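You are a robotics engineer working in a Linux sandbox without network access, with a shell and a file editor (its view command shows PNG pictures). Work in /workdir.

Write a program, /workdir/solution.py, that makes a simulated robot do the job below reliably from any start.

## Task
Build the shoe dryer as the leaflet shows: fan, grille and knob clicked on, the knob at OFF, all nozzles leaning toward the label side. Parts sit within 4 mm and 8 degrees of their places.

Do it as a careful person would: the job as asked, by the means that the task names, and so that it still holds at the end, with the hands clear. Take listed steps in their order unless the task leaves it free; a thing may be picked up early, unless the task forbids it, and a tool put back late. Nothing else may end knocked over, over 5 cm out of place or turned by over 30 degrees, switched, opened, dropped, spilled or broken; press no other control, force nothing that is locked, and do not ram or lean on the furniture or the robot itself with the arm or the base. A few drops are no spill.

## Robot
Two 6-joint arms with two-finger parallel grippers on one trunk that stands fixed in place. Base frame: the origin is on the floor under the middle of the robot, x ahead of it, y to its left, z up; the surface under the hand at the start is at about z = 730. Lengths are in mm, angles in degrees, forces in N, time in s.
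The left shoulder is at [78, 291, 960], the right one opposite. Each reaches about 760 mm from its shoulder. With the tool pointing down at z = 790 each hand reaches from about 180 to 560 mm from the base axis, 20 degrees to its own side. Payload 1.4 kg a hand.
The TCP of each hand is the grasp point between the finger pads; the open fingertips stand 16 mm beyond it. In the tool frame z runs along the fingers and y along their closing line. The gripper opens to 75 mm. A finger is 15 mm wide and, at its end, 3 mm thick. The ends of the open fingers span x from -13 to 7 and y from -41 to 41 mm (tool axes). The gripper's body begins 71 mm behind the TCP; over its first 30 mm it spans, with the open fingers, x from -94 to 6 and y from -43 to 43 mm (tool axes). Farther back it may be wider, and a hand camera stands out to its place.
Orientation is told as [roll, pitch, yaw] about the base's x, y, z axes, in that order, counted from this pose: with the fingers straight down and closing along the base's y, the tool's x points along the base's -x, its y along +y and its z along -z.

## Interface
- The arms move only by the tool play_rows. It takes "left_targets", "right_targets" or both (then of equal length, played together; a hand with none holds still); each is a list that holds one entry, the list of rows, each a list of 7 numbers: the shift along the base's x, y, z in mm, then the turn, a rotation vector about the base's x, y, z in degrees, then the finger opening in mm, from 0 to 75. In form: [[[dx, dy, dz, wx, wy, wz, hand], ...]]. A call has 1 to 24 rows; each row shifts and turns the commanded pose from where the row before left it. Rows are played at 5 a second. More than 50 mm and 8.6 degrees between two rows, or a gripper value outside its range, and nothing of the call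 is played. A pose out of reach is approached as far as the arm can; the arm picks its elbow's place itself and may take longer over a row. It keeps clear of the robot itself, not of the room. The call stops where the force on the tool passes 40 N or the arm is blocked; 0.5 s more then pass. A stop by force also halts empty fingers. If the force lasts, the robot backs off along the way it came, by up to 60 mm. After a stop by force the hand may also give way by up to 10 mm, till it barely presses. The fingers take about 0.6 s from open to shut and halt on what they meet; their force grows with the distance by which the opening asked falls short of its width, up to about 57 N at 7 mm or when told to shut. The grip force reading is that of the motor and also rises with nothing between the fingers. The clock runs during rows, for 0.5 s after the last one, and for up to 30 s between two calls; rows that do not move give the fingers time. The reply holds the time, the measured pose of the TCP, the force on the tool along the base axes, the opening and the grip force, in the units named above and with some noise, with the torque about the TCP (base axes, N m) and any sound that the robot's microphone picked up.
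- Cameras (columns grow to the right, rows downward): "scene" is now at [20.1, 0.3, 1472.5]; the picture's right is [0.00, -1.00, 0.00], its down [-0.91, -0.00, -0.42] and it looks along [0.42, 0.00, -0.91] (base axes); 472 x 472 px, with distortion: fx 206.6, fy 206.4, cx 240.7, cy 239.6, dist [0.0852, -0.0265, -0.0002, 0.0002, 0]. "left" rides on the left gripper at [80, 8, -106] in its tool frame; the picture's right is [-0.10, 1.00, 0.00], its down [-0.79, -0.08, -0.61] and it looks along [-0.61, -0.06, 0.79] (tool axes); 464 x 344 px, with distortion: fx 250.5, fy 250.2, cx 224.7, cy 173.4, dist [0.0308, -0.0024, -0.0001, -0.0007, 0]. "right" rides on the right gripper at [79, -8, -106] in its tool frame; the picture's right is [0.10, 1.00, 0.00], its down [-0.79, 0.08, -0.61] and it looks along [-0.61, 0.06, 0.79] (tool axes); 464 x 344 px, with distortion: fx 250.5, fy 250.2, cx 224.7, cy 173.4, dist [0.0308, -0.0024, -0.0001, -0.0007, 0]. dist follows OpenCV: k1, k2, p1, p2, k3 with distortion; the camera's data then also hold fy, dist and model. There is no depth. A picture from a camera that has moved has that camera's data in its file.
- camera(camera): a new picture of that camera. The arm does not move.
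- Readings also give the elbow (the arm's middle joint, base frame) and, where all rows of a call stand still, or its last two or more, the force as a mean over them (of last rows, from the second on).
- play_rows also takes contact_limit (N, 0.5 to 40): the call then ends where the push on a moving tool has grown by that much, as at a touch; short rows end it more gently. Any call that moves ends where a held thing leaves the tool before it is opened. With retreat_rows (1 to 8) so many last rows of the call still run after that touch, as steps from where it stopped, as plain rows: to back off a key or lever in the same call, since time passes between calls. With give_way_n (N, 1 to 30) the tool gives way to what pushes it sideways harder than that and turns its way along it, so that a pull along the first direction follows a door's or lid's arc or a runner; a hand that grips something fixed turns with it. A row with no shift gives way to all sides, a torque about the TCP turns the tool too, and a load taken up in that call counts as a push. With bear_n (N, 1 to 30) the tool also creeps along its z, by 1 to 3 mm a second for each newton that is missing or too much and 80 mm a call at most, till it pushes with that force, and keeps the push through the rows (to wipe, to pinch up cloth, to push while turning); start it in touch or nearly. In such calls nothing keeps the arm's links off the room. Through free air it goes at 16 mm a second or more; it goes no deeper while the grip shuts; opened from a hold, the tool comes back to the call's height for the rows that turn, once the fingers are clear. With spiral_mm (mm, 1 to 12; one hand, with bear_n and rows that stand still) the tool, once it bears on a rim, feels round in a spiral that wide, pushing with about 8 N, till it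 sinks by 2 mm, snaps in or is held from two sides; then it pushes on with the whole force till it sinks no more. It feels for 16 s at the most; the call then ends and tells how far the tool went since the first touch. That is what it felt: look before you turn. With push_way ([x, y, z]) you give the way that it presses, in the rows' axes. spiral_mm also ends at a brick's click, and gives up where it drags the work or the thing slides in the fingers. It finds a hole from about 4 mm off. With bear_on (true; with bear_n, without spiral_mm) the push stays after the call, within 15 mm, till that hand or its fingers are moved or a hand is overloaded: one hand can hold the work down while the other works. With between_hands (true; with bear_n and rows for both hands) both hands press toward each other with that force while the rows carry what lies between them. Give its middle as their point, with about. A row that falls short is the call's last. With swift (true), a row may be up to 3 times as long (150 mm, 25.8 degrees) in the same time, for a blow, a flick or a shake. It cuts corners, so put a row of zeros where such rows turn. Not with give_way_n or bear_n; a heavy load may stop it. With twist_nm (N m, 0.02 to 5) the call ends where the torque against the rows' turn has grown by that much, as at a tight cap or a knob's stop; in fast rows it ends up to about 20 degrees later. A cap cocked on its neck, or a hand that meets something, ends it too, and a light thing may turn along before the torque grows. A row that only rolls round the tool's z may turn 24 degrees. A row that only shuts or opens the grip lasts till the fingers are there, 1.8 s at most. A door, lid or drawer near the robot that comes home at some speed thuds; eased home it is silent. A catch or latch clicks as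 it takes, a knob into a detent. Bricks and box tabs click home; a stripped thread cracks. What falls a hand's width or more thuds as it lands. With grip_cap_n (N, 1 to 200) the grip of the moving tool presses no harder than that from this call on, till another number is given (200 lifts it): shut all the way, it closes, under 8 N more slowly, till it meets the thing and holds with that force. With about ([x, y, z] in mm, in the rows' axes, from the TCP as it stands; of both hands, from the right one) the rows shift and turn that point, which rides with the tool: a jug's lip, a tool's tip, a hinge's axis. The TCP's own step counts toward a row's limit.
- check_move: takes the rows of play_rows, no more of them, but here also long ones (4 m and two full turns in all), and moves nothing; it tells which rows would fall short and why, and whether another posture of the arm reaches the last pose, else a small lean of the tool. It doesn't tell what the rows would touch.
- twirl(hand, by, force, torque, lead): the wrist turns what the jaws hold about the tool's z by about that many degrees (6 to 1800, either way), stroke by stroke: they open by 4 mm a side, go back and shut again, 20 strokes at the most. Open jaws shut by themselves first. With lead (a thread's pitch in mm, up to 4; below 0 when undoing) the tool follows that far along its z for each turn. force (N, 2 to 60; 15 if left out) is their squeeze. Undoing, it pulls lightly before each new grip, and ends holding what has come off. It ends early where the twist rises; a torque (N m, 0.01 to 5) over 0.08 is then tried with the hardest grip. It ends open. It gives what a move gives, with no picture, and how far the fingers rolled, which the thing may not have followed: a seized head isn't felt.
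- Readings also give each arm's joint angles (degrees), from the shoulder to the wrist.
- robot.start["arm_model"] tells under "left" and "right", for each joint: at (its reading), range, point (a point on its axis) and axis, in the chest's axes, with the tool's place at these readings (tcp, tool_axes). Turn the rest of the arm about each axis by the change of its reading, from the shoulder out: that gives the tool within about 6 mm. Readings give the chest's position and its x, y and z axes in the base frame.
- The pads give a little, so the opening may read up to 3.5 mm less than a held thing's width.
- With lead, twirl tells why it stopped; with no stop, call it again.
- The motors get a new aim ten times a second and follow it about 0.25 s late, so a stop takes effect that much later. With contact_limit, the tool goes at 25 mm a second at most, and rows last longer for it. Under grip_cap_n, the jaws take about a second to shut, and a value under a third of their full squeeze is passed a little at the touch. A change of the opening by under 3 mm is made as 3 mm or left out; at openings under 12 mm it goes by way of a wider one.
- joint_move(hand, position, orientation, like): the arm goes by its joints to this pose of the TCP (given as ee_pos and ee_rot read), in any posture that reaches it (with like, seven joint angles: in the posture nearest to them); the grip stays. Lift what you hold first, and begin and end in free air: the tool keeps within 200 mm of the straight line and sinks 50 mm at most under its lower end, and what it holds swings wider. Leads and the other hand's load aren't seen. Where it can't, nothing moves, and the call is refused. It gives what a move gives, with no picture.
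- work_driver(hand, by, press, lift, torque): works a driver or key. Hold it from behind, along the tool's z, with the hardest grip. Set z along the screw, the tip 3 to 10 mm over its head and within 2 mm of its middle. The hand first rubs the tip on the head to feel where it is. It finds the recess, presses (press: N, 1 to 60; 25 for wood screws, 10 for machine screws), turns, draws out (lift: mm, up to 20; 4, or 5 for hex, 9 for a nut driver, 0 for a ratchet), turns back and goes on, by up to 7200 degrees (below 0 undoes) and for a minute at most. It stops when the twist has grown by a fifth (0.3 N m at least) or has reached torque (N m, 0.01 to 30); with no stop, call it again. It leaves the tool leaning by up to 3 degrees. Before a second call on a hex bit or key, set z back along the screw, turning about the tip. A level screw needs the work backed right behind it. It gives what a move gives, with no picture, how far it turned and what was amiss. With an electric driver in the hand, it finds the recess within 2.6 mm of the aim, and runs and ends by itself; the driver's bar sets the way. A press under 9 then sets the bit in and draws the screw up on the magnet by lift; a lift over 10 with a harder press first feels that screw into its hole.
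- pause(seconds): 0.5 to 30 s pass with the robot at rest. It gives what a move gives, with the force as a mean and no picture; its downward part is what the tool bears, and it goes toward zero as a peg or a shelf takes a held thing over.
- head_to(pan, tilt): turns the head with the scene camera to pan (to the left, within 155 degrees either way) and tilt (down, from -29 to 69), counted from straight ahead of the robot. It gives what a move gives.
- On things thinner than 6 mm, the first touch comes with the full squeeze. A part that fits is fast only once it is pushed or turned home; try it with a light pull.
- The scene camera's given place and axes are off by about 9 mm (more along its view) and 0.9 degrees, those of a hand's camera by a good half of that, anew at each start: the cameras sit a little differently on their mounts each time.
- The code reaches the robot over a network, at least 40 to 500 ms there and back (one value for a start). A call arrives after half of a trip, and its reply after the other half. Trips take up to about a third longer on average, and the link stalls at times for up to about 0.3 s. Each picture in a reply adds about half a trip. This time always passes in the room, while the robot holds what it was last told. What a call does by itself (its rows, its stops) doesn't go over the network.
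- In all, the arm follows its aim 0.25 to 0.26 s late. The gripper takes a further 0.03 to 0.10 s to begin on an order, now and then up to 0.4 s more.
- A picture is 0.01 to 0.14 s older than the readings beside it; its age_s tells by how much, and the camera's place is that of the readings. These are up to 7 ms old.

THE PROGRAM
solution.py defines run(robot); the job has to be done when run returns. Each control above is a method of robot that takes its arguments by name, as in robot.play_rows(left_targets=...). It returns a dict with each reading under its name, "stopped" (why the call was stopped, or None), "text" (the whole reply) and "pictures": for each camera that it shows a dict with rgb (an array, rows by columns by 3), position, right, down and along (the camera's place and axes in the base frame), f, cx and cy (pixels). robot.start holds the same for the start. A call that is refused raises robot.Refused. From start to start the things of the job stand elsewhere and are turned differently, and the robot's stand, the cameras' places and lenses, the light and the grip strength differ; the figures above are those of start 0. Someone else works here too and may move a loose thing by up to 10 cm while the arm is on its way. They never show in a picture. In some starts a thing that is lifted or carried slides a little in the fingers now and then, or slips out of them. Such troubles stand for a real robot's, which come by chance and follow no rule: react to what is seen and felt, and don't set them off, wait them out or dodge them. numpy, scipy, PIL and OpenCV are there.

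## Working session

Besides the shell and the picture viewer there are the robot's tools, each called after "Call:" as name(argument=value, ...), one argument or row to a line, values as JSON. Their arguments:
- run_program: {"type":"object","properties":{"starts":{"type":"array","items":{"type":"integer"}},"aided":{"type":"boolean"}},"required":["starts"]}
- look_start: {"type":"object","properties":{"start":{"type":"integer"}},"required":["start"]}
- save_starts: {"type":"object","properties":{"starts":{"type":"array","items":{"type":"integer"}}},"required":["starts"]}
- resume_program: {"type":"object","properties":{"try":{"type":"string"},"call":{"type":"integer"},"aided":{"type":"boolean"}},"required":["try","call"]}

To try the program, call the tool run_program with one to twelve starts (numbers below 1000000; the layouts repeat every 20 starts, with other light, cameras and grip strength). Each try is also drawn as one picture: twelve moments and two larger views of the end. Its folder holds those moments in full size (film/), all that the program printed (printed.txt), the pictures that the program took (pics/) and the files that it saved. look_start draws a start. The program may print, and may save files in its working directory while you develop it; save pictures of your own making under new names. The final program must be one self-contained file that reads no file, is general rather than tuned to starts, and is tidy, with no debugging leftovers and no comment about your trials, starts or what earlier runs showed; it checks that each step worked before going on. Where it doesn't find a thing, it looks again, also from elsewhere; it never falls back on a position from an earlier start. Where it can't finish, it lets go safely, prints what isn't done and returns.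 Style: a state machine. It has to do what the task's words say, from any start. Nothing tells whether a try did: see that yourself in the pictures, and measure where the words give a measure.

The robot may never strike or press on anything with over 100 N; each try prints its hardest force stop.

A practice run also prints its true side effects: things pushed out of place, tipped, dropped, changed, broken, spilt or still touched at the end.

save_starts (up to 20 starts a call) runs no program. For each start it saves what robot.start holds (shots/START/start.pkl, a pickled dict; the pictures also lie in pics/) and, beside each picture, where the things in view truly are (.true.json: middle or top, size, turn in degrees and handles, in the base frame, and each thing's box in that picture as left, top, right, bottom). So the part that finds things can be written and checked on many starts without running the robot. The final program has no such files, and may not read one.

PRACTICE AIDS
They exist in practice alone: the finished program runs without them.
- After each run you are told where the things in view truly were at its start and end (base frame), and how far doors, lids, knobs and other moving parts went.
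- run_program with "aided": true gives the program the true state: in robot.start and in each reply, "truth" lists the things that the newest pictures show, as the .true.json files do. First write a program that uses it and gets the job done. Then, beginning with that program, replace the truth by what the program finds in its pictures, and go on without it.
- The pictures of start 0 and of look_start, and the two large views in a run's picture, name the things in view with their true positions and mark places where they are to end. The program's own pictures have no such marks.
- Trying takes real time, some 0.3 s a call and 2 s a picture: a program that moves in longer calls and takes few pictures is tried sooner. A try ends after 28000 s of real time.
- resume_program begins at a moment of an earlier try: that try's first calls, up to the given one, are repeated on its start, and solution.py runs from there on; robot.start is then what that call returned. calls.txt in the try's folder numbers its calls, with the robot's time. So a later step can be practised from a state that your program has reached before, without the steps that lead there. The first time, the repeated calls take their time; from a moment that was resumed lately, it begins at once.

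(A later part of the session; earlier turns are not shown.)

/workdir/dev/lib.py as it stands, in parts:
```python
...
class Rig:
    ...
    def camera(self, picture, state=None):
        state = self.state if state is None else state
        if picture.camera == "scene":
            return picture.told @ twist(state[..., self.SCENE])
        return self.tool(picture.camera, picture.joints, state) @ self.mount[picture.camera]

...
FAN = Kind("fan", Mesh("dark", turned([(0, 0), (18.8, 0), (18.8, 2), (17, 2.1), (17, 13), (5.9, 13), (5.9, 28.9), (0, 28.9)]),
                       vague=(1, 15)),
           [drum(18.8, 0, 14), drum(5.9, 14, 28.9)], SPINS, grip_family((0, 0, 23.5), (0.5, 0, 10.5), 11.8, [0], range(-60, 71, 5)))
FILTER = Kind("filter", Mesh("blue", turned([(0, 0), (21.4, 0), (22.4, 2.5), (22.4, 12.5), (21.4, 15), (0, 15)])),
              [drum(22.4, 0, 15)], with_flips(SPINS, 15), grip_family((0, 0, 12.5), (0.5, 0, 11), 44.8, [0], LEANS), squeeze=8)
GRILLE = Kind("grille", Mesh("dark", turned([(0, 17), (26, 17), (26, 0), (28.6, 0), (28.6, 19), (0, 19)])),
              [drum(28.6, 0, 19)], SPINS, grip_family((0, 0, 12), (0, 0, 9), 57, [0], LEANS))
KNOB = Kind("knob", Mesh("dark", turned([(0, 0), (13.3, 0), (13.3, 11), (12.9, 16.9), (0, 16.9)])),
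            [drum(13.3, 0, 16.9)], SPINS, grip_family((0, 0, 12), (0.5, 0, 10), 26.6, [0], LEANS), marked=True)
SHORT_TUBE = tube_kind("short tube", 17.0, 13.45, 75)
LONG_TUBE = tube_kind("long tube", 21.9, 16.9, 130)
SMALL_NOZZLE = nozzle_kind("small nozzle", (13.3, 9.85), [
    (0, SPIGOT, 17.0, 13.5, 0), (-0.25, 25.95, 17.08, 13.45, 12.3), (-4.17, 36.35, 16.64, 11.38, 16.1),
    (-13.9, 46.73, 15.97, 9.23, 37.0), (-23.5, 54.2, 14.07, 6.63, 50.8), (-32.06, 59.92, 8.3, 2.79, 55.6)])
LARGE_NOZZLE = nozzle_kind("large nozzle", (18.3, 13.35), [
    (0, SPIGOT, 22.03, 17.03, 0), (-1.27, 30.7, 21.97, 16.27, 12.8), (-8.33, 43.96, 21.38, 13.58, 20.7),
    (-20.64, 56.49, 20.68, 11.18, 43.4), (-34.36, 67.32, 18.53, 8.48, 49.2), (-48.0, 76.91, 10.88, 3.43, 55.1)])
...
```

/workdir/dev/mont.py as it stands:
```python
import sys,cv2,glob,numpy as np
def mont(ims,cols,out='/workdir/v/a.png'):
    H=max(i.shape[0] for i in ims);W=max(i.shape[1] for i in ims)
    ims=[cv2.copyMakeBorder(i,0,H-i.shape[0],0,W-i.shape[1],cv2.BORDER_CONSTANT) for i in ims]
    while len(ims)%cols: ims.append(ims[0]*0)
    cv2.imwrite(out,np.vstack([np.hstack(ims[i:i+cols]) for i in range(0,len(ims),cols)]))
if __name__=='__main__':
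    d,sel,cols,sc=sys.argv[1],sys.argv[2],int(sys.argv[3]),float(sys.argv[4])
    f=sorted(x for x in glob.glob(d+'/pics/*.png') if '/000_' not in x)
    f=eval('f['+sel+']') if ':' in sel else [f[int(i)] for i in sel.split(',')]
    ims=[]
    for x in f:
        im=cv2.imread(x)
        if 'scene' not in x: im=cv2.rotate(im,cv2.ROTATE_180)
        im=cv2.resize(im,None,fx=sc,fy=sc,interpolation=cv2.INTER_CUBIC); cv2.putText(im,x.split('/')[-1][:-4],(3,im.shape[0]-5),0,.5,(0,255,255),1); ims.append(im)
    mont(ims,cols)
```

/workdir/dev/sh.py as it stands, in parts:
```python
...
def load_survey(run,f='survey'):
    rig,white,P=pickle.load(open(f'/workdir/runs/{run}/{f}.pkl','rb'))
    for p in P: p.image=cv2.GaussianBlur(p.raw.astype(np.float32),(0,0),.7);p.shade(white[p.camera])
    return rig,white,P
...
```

```bash
cd /workdir; cat src/h_arm.py src/j_plan.py src/z_dev.py
```

```text
# ---------------------------------------------------------------- moving an arm


class Setback(Exception):
    """A step did not work; the state machine decides what to do next."""


PARKED = np.array([42.0, -4.0, 96.0, 70.0, 0.0, 0.0])


class Arm:
    """Moves one arm to true poses, through the calibration and round the obstacles."""

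    def __init__(self, robot, world, side, rng):
        self.robot, self.world, self.rig, self.side, self.rng = robot, world, world.rig, side, rng
        self.reply, self.opening = robot.start, FULL_OPENING
        self.held = None

    @property
    def joints(self):
        return inverse(self.side, read_pose(self.reply, self.side))

    @property
    def tool(self):
        return self.rig.tool(self.side, self.joints)

    @property
    def width(self):
        return self.reply[self.side + "_grip_width"]

    @property
    def force(self):
        return np.array(self.reply[self.side + "_ft_force"])

    def play(self, steps, **options):
        """Plays steps of shift and turn at the present opening; tells why they were cut short, if so."""
        rows = [[*map(float, step), float(self.opening)] for step in steps]
        for first in range(0, len(rows), 24):
            self.reply = self.robot.play_rows(**{self.side + "_targets": [rows[first:first + 24]]}, **options)
            if self.reply["stopped"]:
                print('  stopped', self.side, self.reply["time_s"], self.reply["stopped"])  # DEV
                return self.reply["stopped"]
        return None

    def follow(self, tools, pace, rest=1, **options):
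        """Goes through true tool poses in rows of at most pace mm, then rests for some rows."""
        poses = np.concatenate([read_pose(self.reply, self.side)[None], forward(self.side, self.rig.aim(self.side, tools))])
        steps = step_between(poses[:-1], poses[1:])
        marks = np.r_[0, np.cumsum(np.maximum(norm(steps[:, :3]) / pace, norm(steps[:, 3:]) / min(7.5, pace / 3)))]
        at = np.linspace(0, marks[-1], int(marks[-1]) + 2)
        i = np.clip(np.searchsorted(marks, at) - 1, 0, len(steps) - 1)
        poses = stepped(poses[i], steps[i] * ((at - marks[i]) / (np.diff(marks)[i] + 1e-9))[:, None])
        return self.play([*step_between(poses[:-1], poses[1:]), *np.zeros((rest, 6))], **options)

    def glide(self, goal, pace=15, **options):
        """Moves the tool in a straight line."""
        start = self.tool
        step = step_between(start, goal)
        shares = np.linspace(0, 1, int(norm(step) / 15) + 2)[1:, None]
        return self.follow(stepped(start, shares * step), pace, **options)

    def creep(self, goal, way=-UP, point=(0, 0, 0), stride=5.0, within=0.8, **options):
        """Brings a point of the tool to its goal along a way, in short calls that also steer it onto that line.

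        Friction makes each reversal of a joint uncertain, so it never backs up and leaves small turns alone.
        """
        spare = 3
        for _ in range(40):
            tool = self.tool
            error = move(goal, point) - move(tool, point)
            ahead, askew = max(error @ way, 0), norm(step_between(tool, goal)[3:]) > 0.8
            across = error - (error @ way) * way
            if ahead < 0.8:
                spare -= 1
                if spare < 0 or (norm(across) < within and not askew):
                    break
            R = (goal if askew else tool)[:3, :3]
            place = move(tool, point) + across + min(ahead, stride) * way
            stopped = self.follow(pose(R, place - R @ point)[None], 10, **options)
            if stopped:
                return stopped
        return None

    def travel(self, goal, skip=()):
        """Goes to a tool pose along a planned path, the last stretch slowly and from a new reading."""
        load = None if self.held is None else self.held.spheres()
        width = self.opening if self.held is None else self.width
        end = self.rig.aim(self.side, goal)
        path = plan_path(self.world, self.side, self.joints, end, width, self.world.solids(skip), load, self.rng)
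        if path is None:
            raise Setback("no free path")
        tools = self.rig.tool(self.side, path[1:])
        for stretch, pace in ((tools[:-4], 42 if self.held is None else 30), (tools[-4:], 18)):
            stopped = len(stretch) and self.follow(stretch, pace)
            if stopped:
                raise Setback("a move was stopped: " + str(stopped))

    def park(self):
        goal = PARKED * [SIDE[self.side], 1, 1, 1, 1, 1]
        if abs(self.joints - goal).max() > 8:
            self.travel(self.rig.tool(self.side, goal))

    def set_opening(self, opening, rows=2, **options):
        self.opening = float(np.clip(opening, 0, FULL_OPENING))
        self.play(np.zeros((rows, 6)), **options)

    def viewpoints(self, target, distances, dips=(35, 88), count=2500):
        """Random reachable tool poses whose camera shows the target clear of the fingers."""
        uniform = functools.partial(self.rng.uniform, size=count)
        way = rz(uniform(-180, 180)) @ ry(uniform(*dips))
        facing = way @ rx(uniform(-75, 75)) @ np.array([[0, 0, 1], [1, 0, 0], [0, 1, 0.0]]) @ rx(uniform(-19, -11))
        cameras = pose(facing, target - way[..., 0] * uniform(*distances)[:, None])
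        tools = cameras @ inv(self.rig.mount[self.side])
        postures, room = self.rig.reach(self.side, tools)
        good = room > 6
        return tools[good], postures[good], cameras[good, :3, 3]

    def go_view(self, target, distances, cost, dips=(35, 88), skip=()):
        """Travels to the free viewpoint that costs least; tells whether there was one."""
        tools, postures, eyes = self.viewpoints(target, distances, dips)
        solids = self.world.solids()
        sights = self.world.solids(skip)
        for chunk in np.array_split(np.argsort(cost(postures, eyes)), max(1, len(tools) // 16)):
            if len(chunk):
                free = self.world.clearance(self.side, tools[chunk], FULL_OPENING, solids) > 25
                for i in chunk[free & self.world.in_sight(eyes[chunk], target, sights)][:2]:
                    with contextlib.suppress(Setback):
                        self.travel(tools[i])
                        return True
        return False


class Plunge:
    """Lowers a point of the tool along the upright line through its goal, and pushes there.

    It keeps track of the command, so that the push can be taken back without a jump. The joints are
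    soft, the wrist most of all, so each is wound up by just the torque that a straight push needs.
    """

    STIFFNESS = np.radians([80.0, 80.0, 80.0, 10.0, 10.0, 10.0])

    def __init__(self, arm, goal, point):
        self.arm, self.goal, self.point = arm, goal, point
        self.command, self.trim, self.clicked = read_pose(arm.reply, arm.side), np.zeros(3), False

    @property
    def offset(self):
        return move(self.arm.tool, self.point) - move(self.goal, self.point)

    @property
    def height(self):
        return self.offset[2]

    def order(self, height, force=(0, 0, 0)):
        """Commands a height over the goal, and a further force in N; tells why it was cut short, if so."""
        arm = self.arm
        q = arm.rig.aim(arm.side, shifted(self.goal, self.trim + height * UP))
        places = move(forward(arm.side, q + np.vstack([np.zeros(6), np.eye(6)])), [self.point])[:, 0]
        wound = forward(arm.side, q + (places[1:] - places[0]) @ force / np.radians(1000) / self.STIFFNESS)
        rows = 2 + int(norm(step_between(self.command, wound) / [8, 8, 8, 2, 2, 2]))
        poses = stepped(self.command, np.linspace(0, 1, rows + 1)[:, None] * step_between(self.command, wound))
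        stopped = arm.play([*step_between(poses[:-1], poses[1:]), np.zeros(6)])
        self.command = read_pose(arm.reply, arm.side) if stopped else wound
        self.clicked |= bool(arm.reply.get("heard"))
        return stopped

    def sink(self, steer_above, floor=-5.0):
        """Goes down to a floor or till it meets something, steering onto the line as long as it is above a height."""
        ordered = self.height
        while self.height > floor and ordered > self.height - 10:
            if self.height > steer_above:
                self.trim -= 0.7 * self.offset * [1, 1, 0]
            ordered -= 3
            if self.order(ordered) or self.arm.force[2] > 4.5:
                break

    def push(self, down, sideways=(0, 0, 0)):
        return self.order(self.height, sideways - down * UP)

    def ease(self):
        for _ in range(4):
            before = self.height
            self.push(0)
            if self.height < before + 0.4:
                break
# ---------------------------------------------------------------- choosing grips

BACK_OFF = pose(p=(0, 0, -38))
LIFT = 25.0
Leg = collections.namedtuple("Leg", "side grip width source target final cost")


class Route:
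    """The cheapest chain of grips that takes a part to its goal, resting it on the board between them.

    Place 0 is where the part lies, place 1 its goal. A hold replaces the first grip. Clearances
    are tested only for the grips that the cheapest chain would use.
    """

    REGRIP = 7.0

    def __init__(self, world, part, goal, depth, hold=None, shunned=()):
        self.world, self.kind, self.depth, self.hold = world, part.kind, depth, hold
        self.solids = world.solids([part])
        self.grips, self.widths, self.grip_costs = part.kind.grips, part.kind.widths, part.kind.grip_costs
        if hold:
            self.grips = np.concatenate([self.grips, inv(hold.T)[None]])
            self.widths, self.grip_costs = np.r_[self.widths, hold.width], np.r_[self.grip_costs, 0]
        self.handles = self.kind.twins[:, None] @ self.grips
        self.places, self.place_costs = np.array([goal if hold else part.T, goal]), np.array([np.inf, 0])
        self.costs = np.stack([self._reach_costs(T, True) for T in self.places])
        self.costs[1] += self._sight_costs()
        for side, tool in shunned:
            step = step_between(self.places[:, None, None] @ self.handles, tool)
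            self.costs[:, :, list(SIDE).index(side)] += 4 * np.exp(-(norm(step * [1, 1, 1, 0.7, 0.7, 0.7]) / 20) ** 2)
        self.tested = np.zeros(self.costs.shape, bool)
        self.leg = self._search()
        if self.leg is None or self.leg.cost > self.REGRIP + 2:
            self._add_resting_places()
            self.leg = self._search()

    def _reach_costs(self, place, allowed):
        """By twin, arm and grip: how awkward the arm's posture is at a place."""
        costs = np.full((len(self.handles), 2, len(self.grips)), np.inf)
        tools = place @ self.handles
        allowed = allowed & (tools[..., 2, 2] < 0.1)
        for arm, side in enumerate(SIDE):
            q, room = self.world.rig.reach(side, tools[allowed])
            awkward = (np.maximum(14 - room, 0) / 9) ** 2 + (q[:, 4] / 70) ** 2 + (q[:, 5] / 130) ** 2
            costs[:, arm][allowed] = np.where(room > 3, awkward, np.inf)
        return costs

    def _sight_costs(self):
        """By arm and grip: how badly the hand's camera sees the part's underside meet its seat."""
        cameras = np.array([self.grips @ self.world.rig.mount[side] for side in SIDE])
        ray = move(inv(cameras), [[0, 0, -8.0]])[..., 0, :]
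        off_axis, steep = angle_between(ray, UP), angle_between(cameras[..., :3, 3], UP)
        return 3 * ramp(off_axis, 22, 36) + 3 * ramp(steep, 30, 10) + 3 * ramp(steep, 65, 88)

    def _add_resting_places(self):
        world, kind, board = self.world, self.kind, self.world.rig.place("board")
        spots = move(board, box(np.arange(-370, 371, 20), np.arange(-120, 121, 20), [BOARD_TOP]))
        standing = [solid for solid in self.solids if solid[2] is not FIXTURES["board"].hulls[0]]
        merit = world.room(spots[:, None] + 9 * UP, np.zeros(1), standing, floor=0) - abs(spots[:, 0] - 340) / 8
        chosen = []
        while len(chosen) < 12:
            chosen.append(spots[merit.argmax()])
            merit[norm(spots - chosen[-1]) < 75] -= 100
        places, costs, place_costs = [self.places], [self.costs], [self.place_costs]
        spheres = gripper_spheres(self.widths + PICK_GAP)
        for number, rest in enumerate(kind.rests):
            lowest = [(move(rest @ handles, spheres[..., :3])[..., 2] - spheres[..., 3]).min(-1) for handles in self.handles]
            spins = len(kind.twins) > 4 and abs(rest[2, 2]) > 0.99
            tries = (pose(p=chosen)[:, None] @ SPINS[:1 if spins else None] @ rest).reshape(-1, 4, 4)
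            skin = move(tries, kind.skin)
            gaps = world.room(skin, np.zeros(len(kind.skin)), standing, floor=0)
            fits = (gaps > 18) & (abs(move(inv(board), skin)[..., :2]) < BOARD_SIZE - 8).all((1, 2))
            places.append(tries[fits])
            costs += [self._reach_costs(T, np.array(lowest) > 2)[None] for T in tries[fits]]
            place_costs.append(self.REGRIP + 3 * (number > 0) + 2 * ramp(gaps[fits], 50, 18))
        self.places, self.costs, self.place_costs = map(np.concatenate, (places, costs, place_costs))
        self.tested = np.concatenate([self.tested, np.zeros(self.costs[2:].shape, bool)])

    def _test(self, place, through):
        """Adds the cost of tight clearance to the untested grips at a place that look best."""
        ranked = np.where(self.tested[place], np.inf, self.costs[place] + through)
        best = np.argsort(ranked, None)[:24]
        twins, arms, grips = np.unravel_index(best[np.isfinite(ranked.flat[best])], ranked.shape)
        lift, gap = (self.depth + LIFT, RELEASE_GAP) if place == 1 else (LIFT, PICK_GAP)
        for arm, side in enumerate(SIDE):
            twin, grip = twins[arms == arm], grips[arms == arm]
            if len(grip):
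                tools = self.places[place] @ self.handles[twin, grip]
                tools = np.concatenate([tools, tools @ BACK_OFF, shifted(tools, lift * UP)])
                _, room = self.world.rig.reach(side, tools)
                gaps = self.world.clearance(side, tools, np.tile(self.widths[grip] + gap, 3), self.solids).reshape(3, -1)
                free = (room.reshape(3, -1).min(0) > 2) & (gaps.min(0) > 0.5) & (gaps[1] > 6)
                eyes = (tools[len(grip):2 * len(grip)] @ self.world.rig.mount[side])[:, :3, 3]
                top = move(self.places[place], self.kind.centre) + (8 + self.depth * (place == 1)) * UP
                tight = (np.maximum(9 - gaps.min(0), 0) / 6) ** 2 + 3 * ~self.world.in_sight(eyes, top, self.solids)
                self.costs[place, twin, arm, grip] += np.where(free, tight, np.inf)
                self.tested[place, twin, arm, grip] = True

    def _chain(self, via):
        """The cheapest chain as (place, arm, grip, next place) with its cost, and what each hold costs from there."""
        to_go = np.where(np.arange(len(via)) == 1, 0, np.inf)
        for _ in range(4):
            holding = (via + to_go[:, None, None]).min(0)
            picking = via + self.grip_costs + holding
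            to_go[2:] = picking[2:].min((1, 2)) + self.place_costs[2:]
        if self.hold:
            arm = list(SIDE).index(self.hold.side)
            picking[0] = np.inf
            picking[0, arm, -1] = holding[arm, -1]
        chain, place, cost = [], 0, picking[0].min()
        while place != 1 and np.isfinite(cost) and len(chain) < 6:
            arm, grip = np.unravel_index(picking[place].argmin(), picking[place].shape)
            chain.append((place, arm, grip, (via[:, arm, grip] + to_go).argmin()))
            place = chain[-1][3]
        return chain, cost, holding

    def _search(self):
        via = self.costs.min(1)
        for _ in range(400):
            chain, cost, holding = self._chain(via)
            if not chain:
                return None
            stops = [(place, self.costs[place, :, arm, grip].argmin(), arm, grip)
                     for source, arm, grip, target in chain for place in (source, target)]
            untested = [stop for stop in stops[bool(self.hold):] if not self.tested[stop]]
            if not untested:
                (source, first, arm, grip), (target, second, _, _) = stops[:2]
                self.chain = [(list(SIDE)[a], np.round(self.places[p][:3, 3]).tolist(), round(float(angle_between(-(self.places[p] @ self.handles[t, g])[:3, 2], UP)))) for p, t, a, g in stops]  # DEV
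                return Leg(list(SIDE)[arm], self.grips[grip], self.widths[grip], self.places[source] @ self.kind.twins[first],
                           self.places[target] @ self.kind.twins[second], target == 1, cost)
            for place, _, arm, grip in untested:
                through = np.minimum(holding, cost) + self.grip_costs
                through[arm, grip] = -100
                self._test(place, through)
                via[place] = self.costs[place].min(0)
        return None
# DEV{
SHOTS = []


def show(picture, items, label):
    sc = 2
    im = (255 * (picture.raw[..., ::-1] / 255.) ** .7).astype(np.uint8)
    im = cv2.resize(im, None, fx=sc, fy=sc, interpolation=cv2.INTER_CUBIC)
    for meshes, T in items:
        M = Match(picture, meshes, T, 2, [(m, U) for ms, U in items if ms is not meshes for m in ms[:1]], spacing=4)
        uv = (picture.pixel(move(T, M.points)) + .5) * sc - .5
        for u, o in zip(uv, (abs(M.miss(T)) < 1) & (M.weight > .15)):
            cv2.circle(im, (int(round(u[0])), int(round(u[1]))), 1, (0, 255, 0) if o else (0, 0, 255), -1)
    if picture.camera != 'scene':
        im = cv2.rotate(im, cv2.ROTATE_180)
    label = '%03d %s' % (len(SHOTS), label)
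    cv2.putText(im, label, (4, 24), 0, .9, (0, 255, 255), 2)
    cv2.imwrite('dbg_%03d.jpg' % len(SHOTS), im)
    SHOTS.append(label)


import copyreg, pickle, re, os, time
np.set_printoptions(precision=2, suppress=True, linewidth=200)


def kind_named(name):
    return next(k for k in globals().values() if isinstance(k, Kind) and k.name == name)


copyreg.pickle(Kind, lambda k: (kind_named, (k.name,)))


class Counted:
    def __init__(self, robot, calls=0):
        self.robot, self.calls, self.start, self.Refused = robot, calls, robot.start, robot.Refused

    def __getattr__(self, name):
        if name.startswith('__') or name == 'robot':

        def call(**kw):
            self.calls += 1
            self.last = getattr(self.robot, name)(**kw)
            return self.last
        return call

    def __reduce__(self):
        return the_robot, (self.calls,)


ROBOT = []


def the_robot(calls):
    if ROBOT:
        ROBOT[0].calls = calls
        return ROBOT[0]
# DEV}
```

```bash
cd /workdir; cat dev/t14.py | head -30; cat dev/t22.py | head -50; ls -la runs/012_start3 | head; python3 - <<'E'
import sys;sys.path.insert(0,'dev')
from sh import *
rig,white,P=load_survey('012_start3','survey2');print(len(P),[p.camera[0] for p in P],vars(P[1]).keys())
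for k in (FAN,FILTER,GRILLE,KNOB,SHORT_TUBE,LONG_TUBE,SMALL_NOZZLE,LARGE_NOZZLE): print(k.name,len(k.skin),len(k.verts),len(k.grips),[ (-r[2,:3]).round(2).tolist() for r in k.rests])
E
```

```text
from sh import *
def truth(s):
    th=[]
    for c in ('scene','left','right'):
        for t in json.load(open(f'/workdir/shots/{s%20}/pics/000_{c}.true.json'))['things']:
            if not any(u['name']==t['name'] and u['centre']==t['centre'] for u in th): th.append(t)
    return th
def about(c):
    A=np.eye(6);A[:3,3:]=np.radians(np.array([[0,-c[2],c[1]],[c[2],0,-c[0]],[-c[1],c[0],0]]));return A
if __name__=='__main__':
  ALL={}
  for run in ('012_start3','012_start8','012_start16','012_start19'):
    rig,white,P=load_survey(run);rng=np.random.default_rng(0);O=[]
    for i,p in enumerate(P):
        for n in ('base','board'):
            T=inv(p.T)@rig.place(n);ms=FIXTURES[n].meshes[:1];oth=[(FIXTURES['base'].meshes[0],inv(p.T)@rig.place('base'))] if n=='board' else []
            M=Match(p,ms,T,2,oth)
            if len(M.points)<(80 if n=='board' else 120) and p.camera!='scene': continue
            A=about(M.points.mean(0));D=A@spread(4,4,4,.7,.7,.7)@A.T
            f=Fit([(p,np.eye(4),oth,.01)],ms,search_pose(p,ms,T,D,rng),D,(8,6,4,3,2,2),T)
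            f=Fit([(p,np.eye(4),oth,.01)],ms,f.T,D*9,(2,2))
            if f.quality>.6: O.append(dict(cam=p.camera,q=p.joints,n=n,T=f.T,D=f.doubt,told=p.told,i=i))
    print(run,len(O),rig.state[:10],rig.state[16:26],rig.state[32:38]);ALL[run]=(O,rig.mount,rig.state,truth(int(run.split('start')[1])))
  pickle.dump(ALL,open('free.pkl','wb'))
from t14 import *
import time
KN={'black fan rotor':FAN,'blue air filter':FILTER,'grey fan grille':GRILLE,'black timer knob':KNOB,'short air tube':SHORT_TUBE,'long air tube':LONG_TUBE,'small orange nozzle':SMALL_NOZZLE,'large orange nozzle':LARGE_NOZZLE}
def fake(s):
    rig=Rig(pickle.load(open(f'/workdir/shots/{s%20}/start.pkl','rb')));w=World(rig);w.unknown_below=0;th=truth(s)
    for t in th:
        for n in ('base','board'):
            if n in t['name']: rig.put(n,[*t['centre'][:2],t['yaw']])
    rig.put('leaflet',[rig.place('board')[0,3]+260,rig.place('board')[1,3],0])
    for t in th:
        if t['name'] in KN:
            k=KN[t['name']];p=Part(k);r=min(k.rests,key=lambda r:abs(angle_between(r[:3,2],UP)-t['tilt']));T=pose(rz(t['yaw']))@r
            T=shifted(T,t['centre']-move(T,k.centre));v=move(T,k.verts);T[2,3]+=(w.ground(v)-v[:,2]).max();p.T=T;p.tilt=t['tilt'];w.parts.append(p)
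    return w
if __name__=='__main__':
  for s in map(int,sys.argv[1:]):
    w=fake(s);B=w.rig.place('base');print('layout',s)
    for step in leaflet_steps():
        for seat in step:
            c=[p for p in w.parts if p.kind is seat.kind and not p.seat]
            if not c: continue
            p=min(c,key=lambda p:abs(p.centre[1]-(B@seat.T)[1,3]));t=time.time();r=Route(w,p,B@seat.T,seat.depth)
            if r.leg is None or r.leg.cost>7 or len(sys.argv)<3: print('  ',seat.kind.name,p.tilt,None if r.leg is None else (round(float(r.leg.cost),1),r.chain),round(time.time()-t,1))
            p.T=B@seat.T;p.seat=seat
total 47764
drwxr-xr-x  4 agent agent     4096 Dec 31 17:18 .
drwxr-xr-x 36 agent agent     4096 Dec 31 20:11 ..
-rw-r--r--  1 agent agent     1516 Jan  1  1970 calls.txt
drwxr-xr-x  2 agent agent     4096 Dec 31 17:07 film
-rw-r--r--  1 agent agent   994844 Jan  1  1970 film.png
drwxr-xr-x  2 agent agent     4096 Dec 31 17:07 pics
-rw-r--r--  1 agent agent      608 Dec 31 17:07 printed.txt
-rw-r--r--  1 agent agent      783 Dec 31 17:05 solution.py
-rw-r--r--  1 agent agent 23928045 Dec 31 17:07 survey.pkl
37 ['l', 'l', 'l', 'l', 'l', 'l', 'l', 'l', 'l', 'l', 'l', 'l', 'l', 'l', 'l', 'l', 'l', 'l', 'r', 'r', 'r', 'r', 'r', 'r', 'r', 'r', 'r', 'r', 'r', 'r', 'r', 'r', 'r', 'r', 'r', 'r', 's'] dict_keys(['camera', 'opening', 'raw', 'image', 'height', 'width', 'focal', 'middle', 'lens', 'told', 'T', 'blind', 'tones', 'bright', 'joints', 'postures', 'notes'])
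fan 66 96 13 [[0.0, 0.0, -1.0], [0.46, 0.6, 0.65], [0.61, 0.79, -0.0], [0.0, 0.0, 1.0]]
filter 109 48 14 [[0.0, 0.0, -1.0], [-0.61, -0.79, -0.0]]
grille 93 48 14 [[0.0, 0.0, -1.0], [0.0, 0.0, 1.0], [0.79, 0.61, -0.0]]
knob 107 48 336 [[0.0, 0.0, -1.0], [0.0, 0.0, 1.0], [-0.79, -0.61, -0.0]]
short tube 85 72 76 [[0.0, 0.0, -1.0], [0.07, -1.0, -0.0]]
long tube 67 72 159 [[0.0, 0.0, -1.0], [0.07, -1.0, -0.0]]
small nozzle 81 512 216 [[0.0, 0.0, -1.0], [0.08, -0.91, -0.4], [0.07, 0.75, 0.66], [0.99, -0.14, -0.03], [0.0, -0.83, 0.56]]
large nozzle 84 487 202 [[0.0, 0.0, -1.0], [0.07, 0.72, 0.69], [0.07, -0.89, -0.46], [0.99, -0.1, -0.02], [-0.99, -0.1, -0.02], [0.0, -0.82, 0.57]]
```

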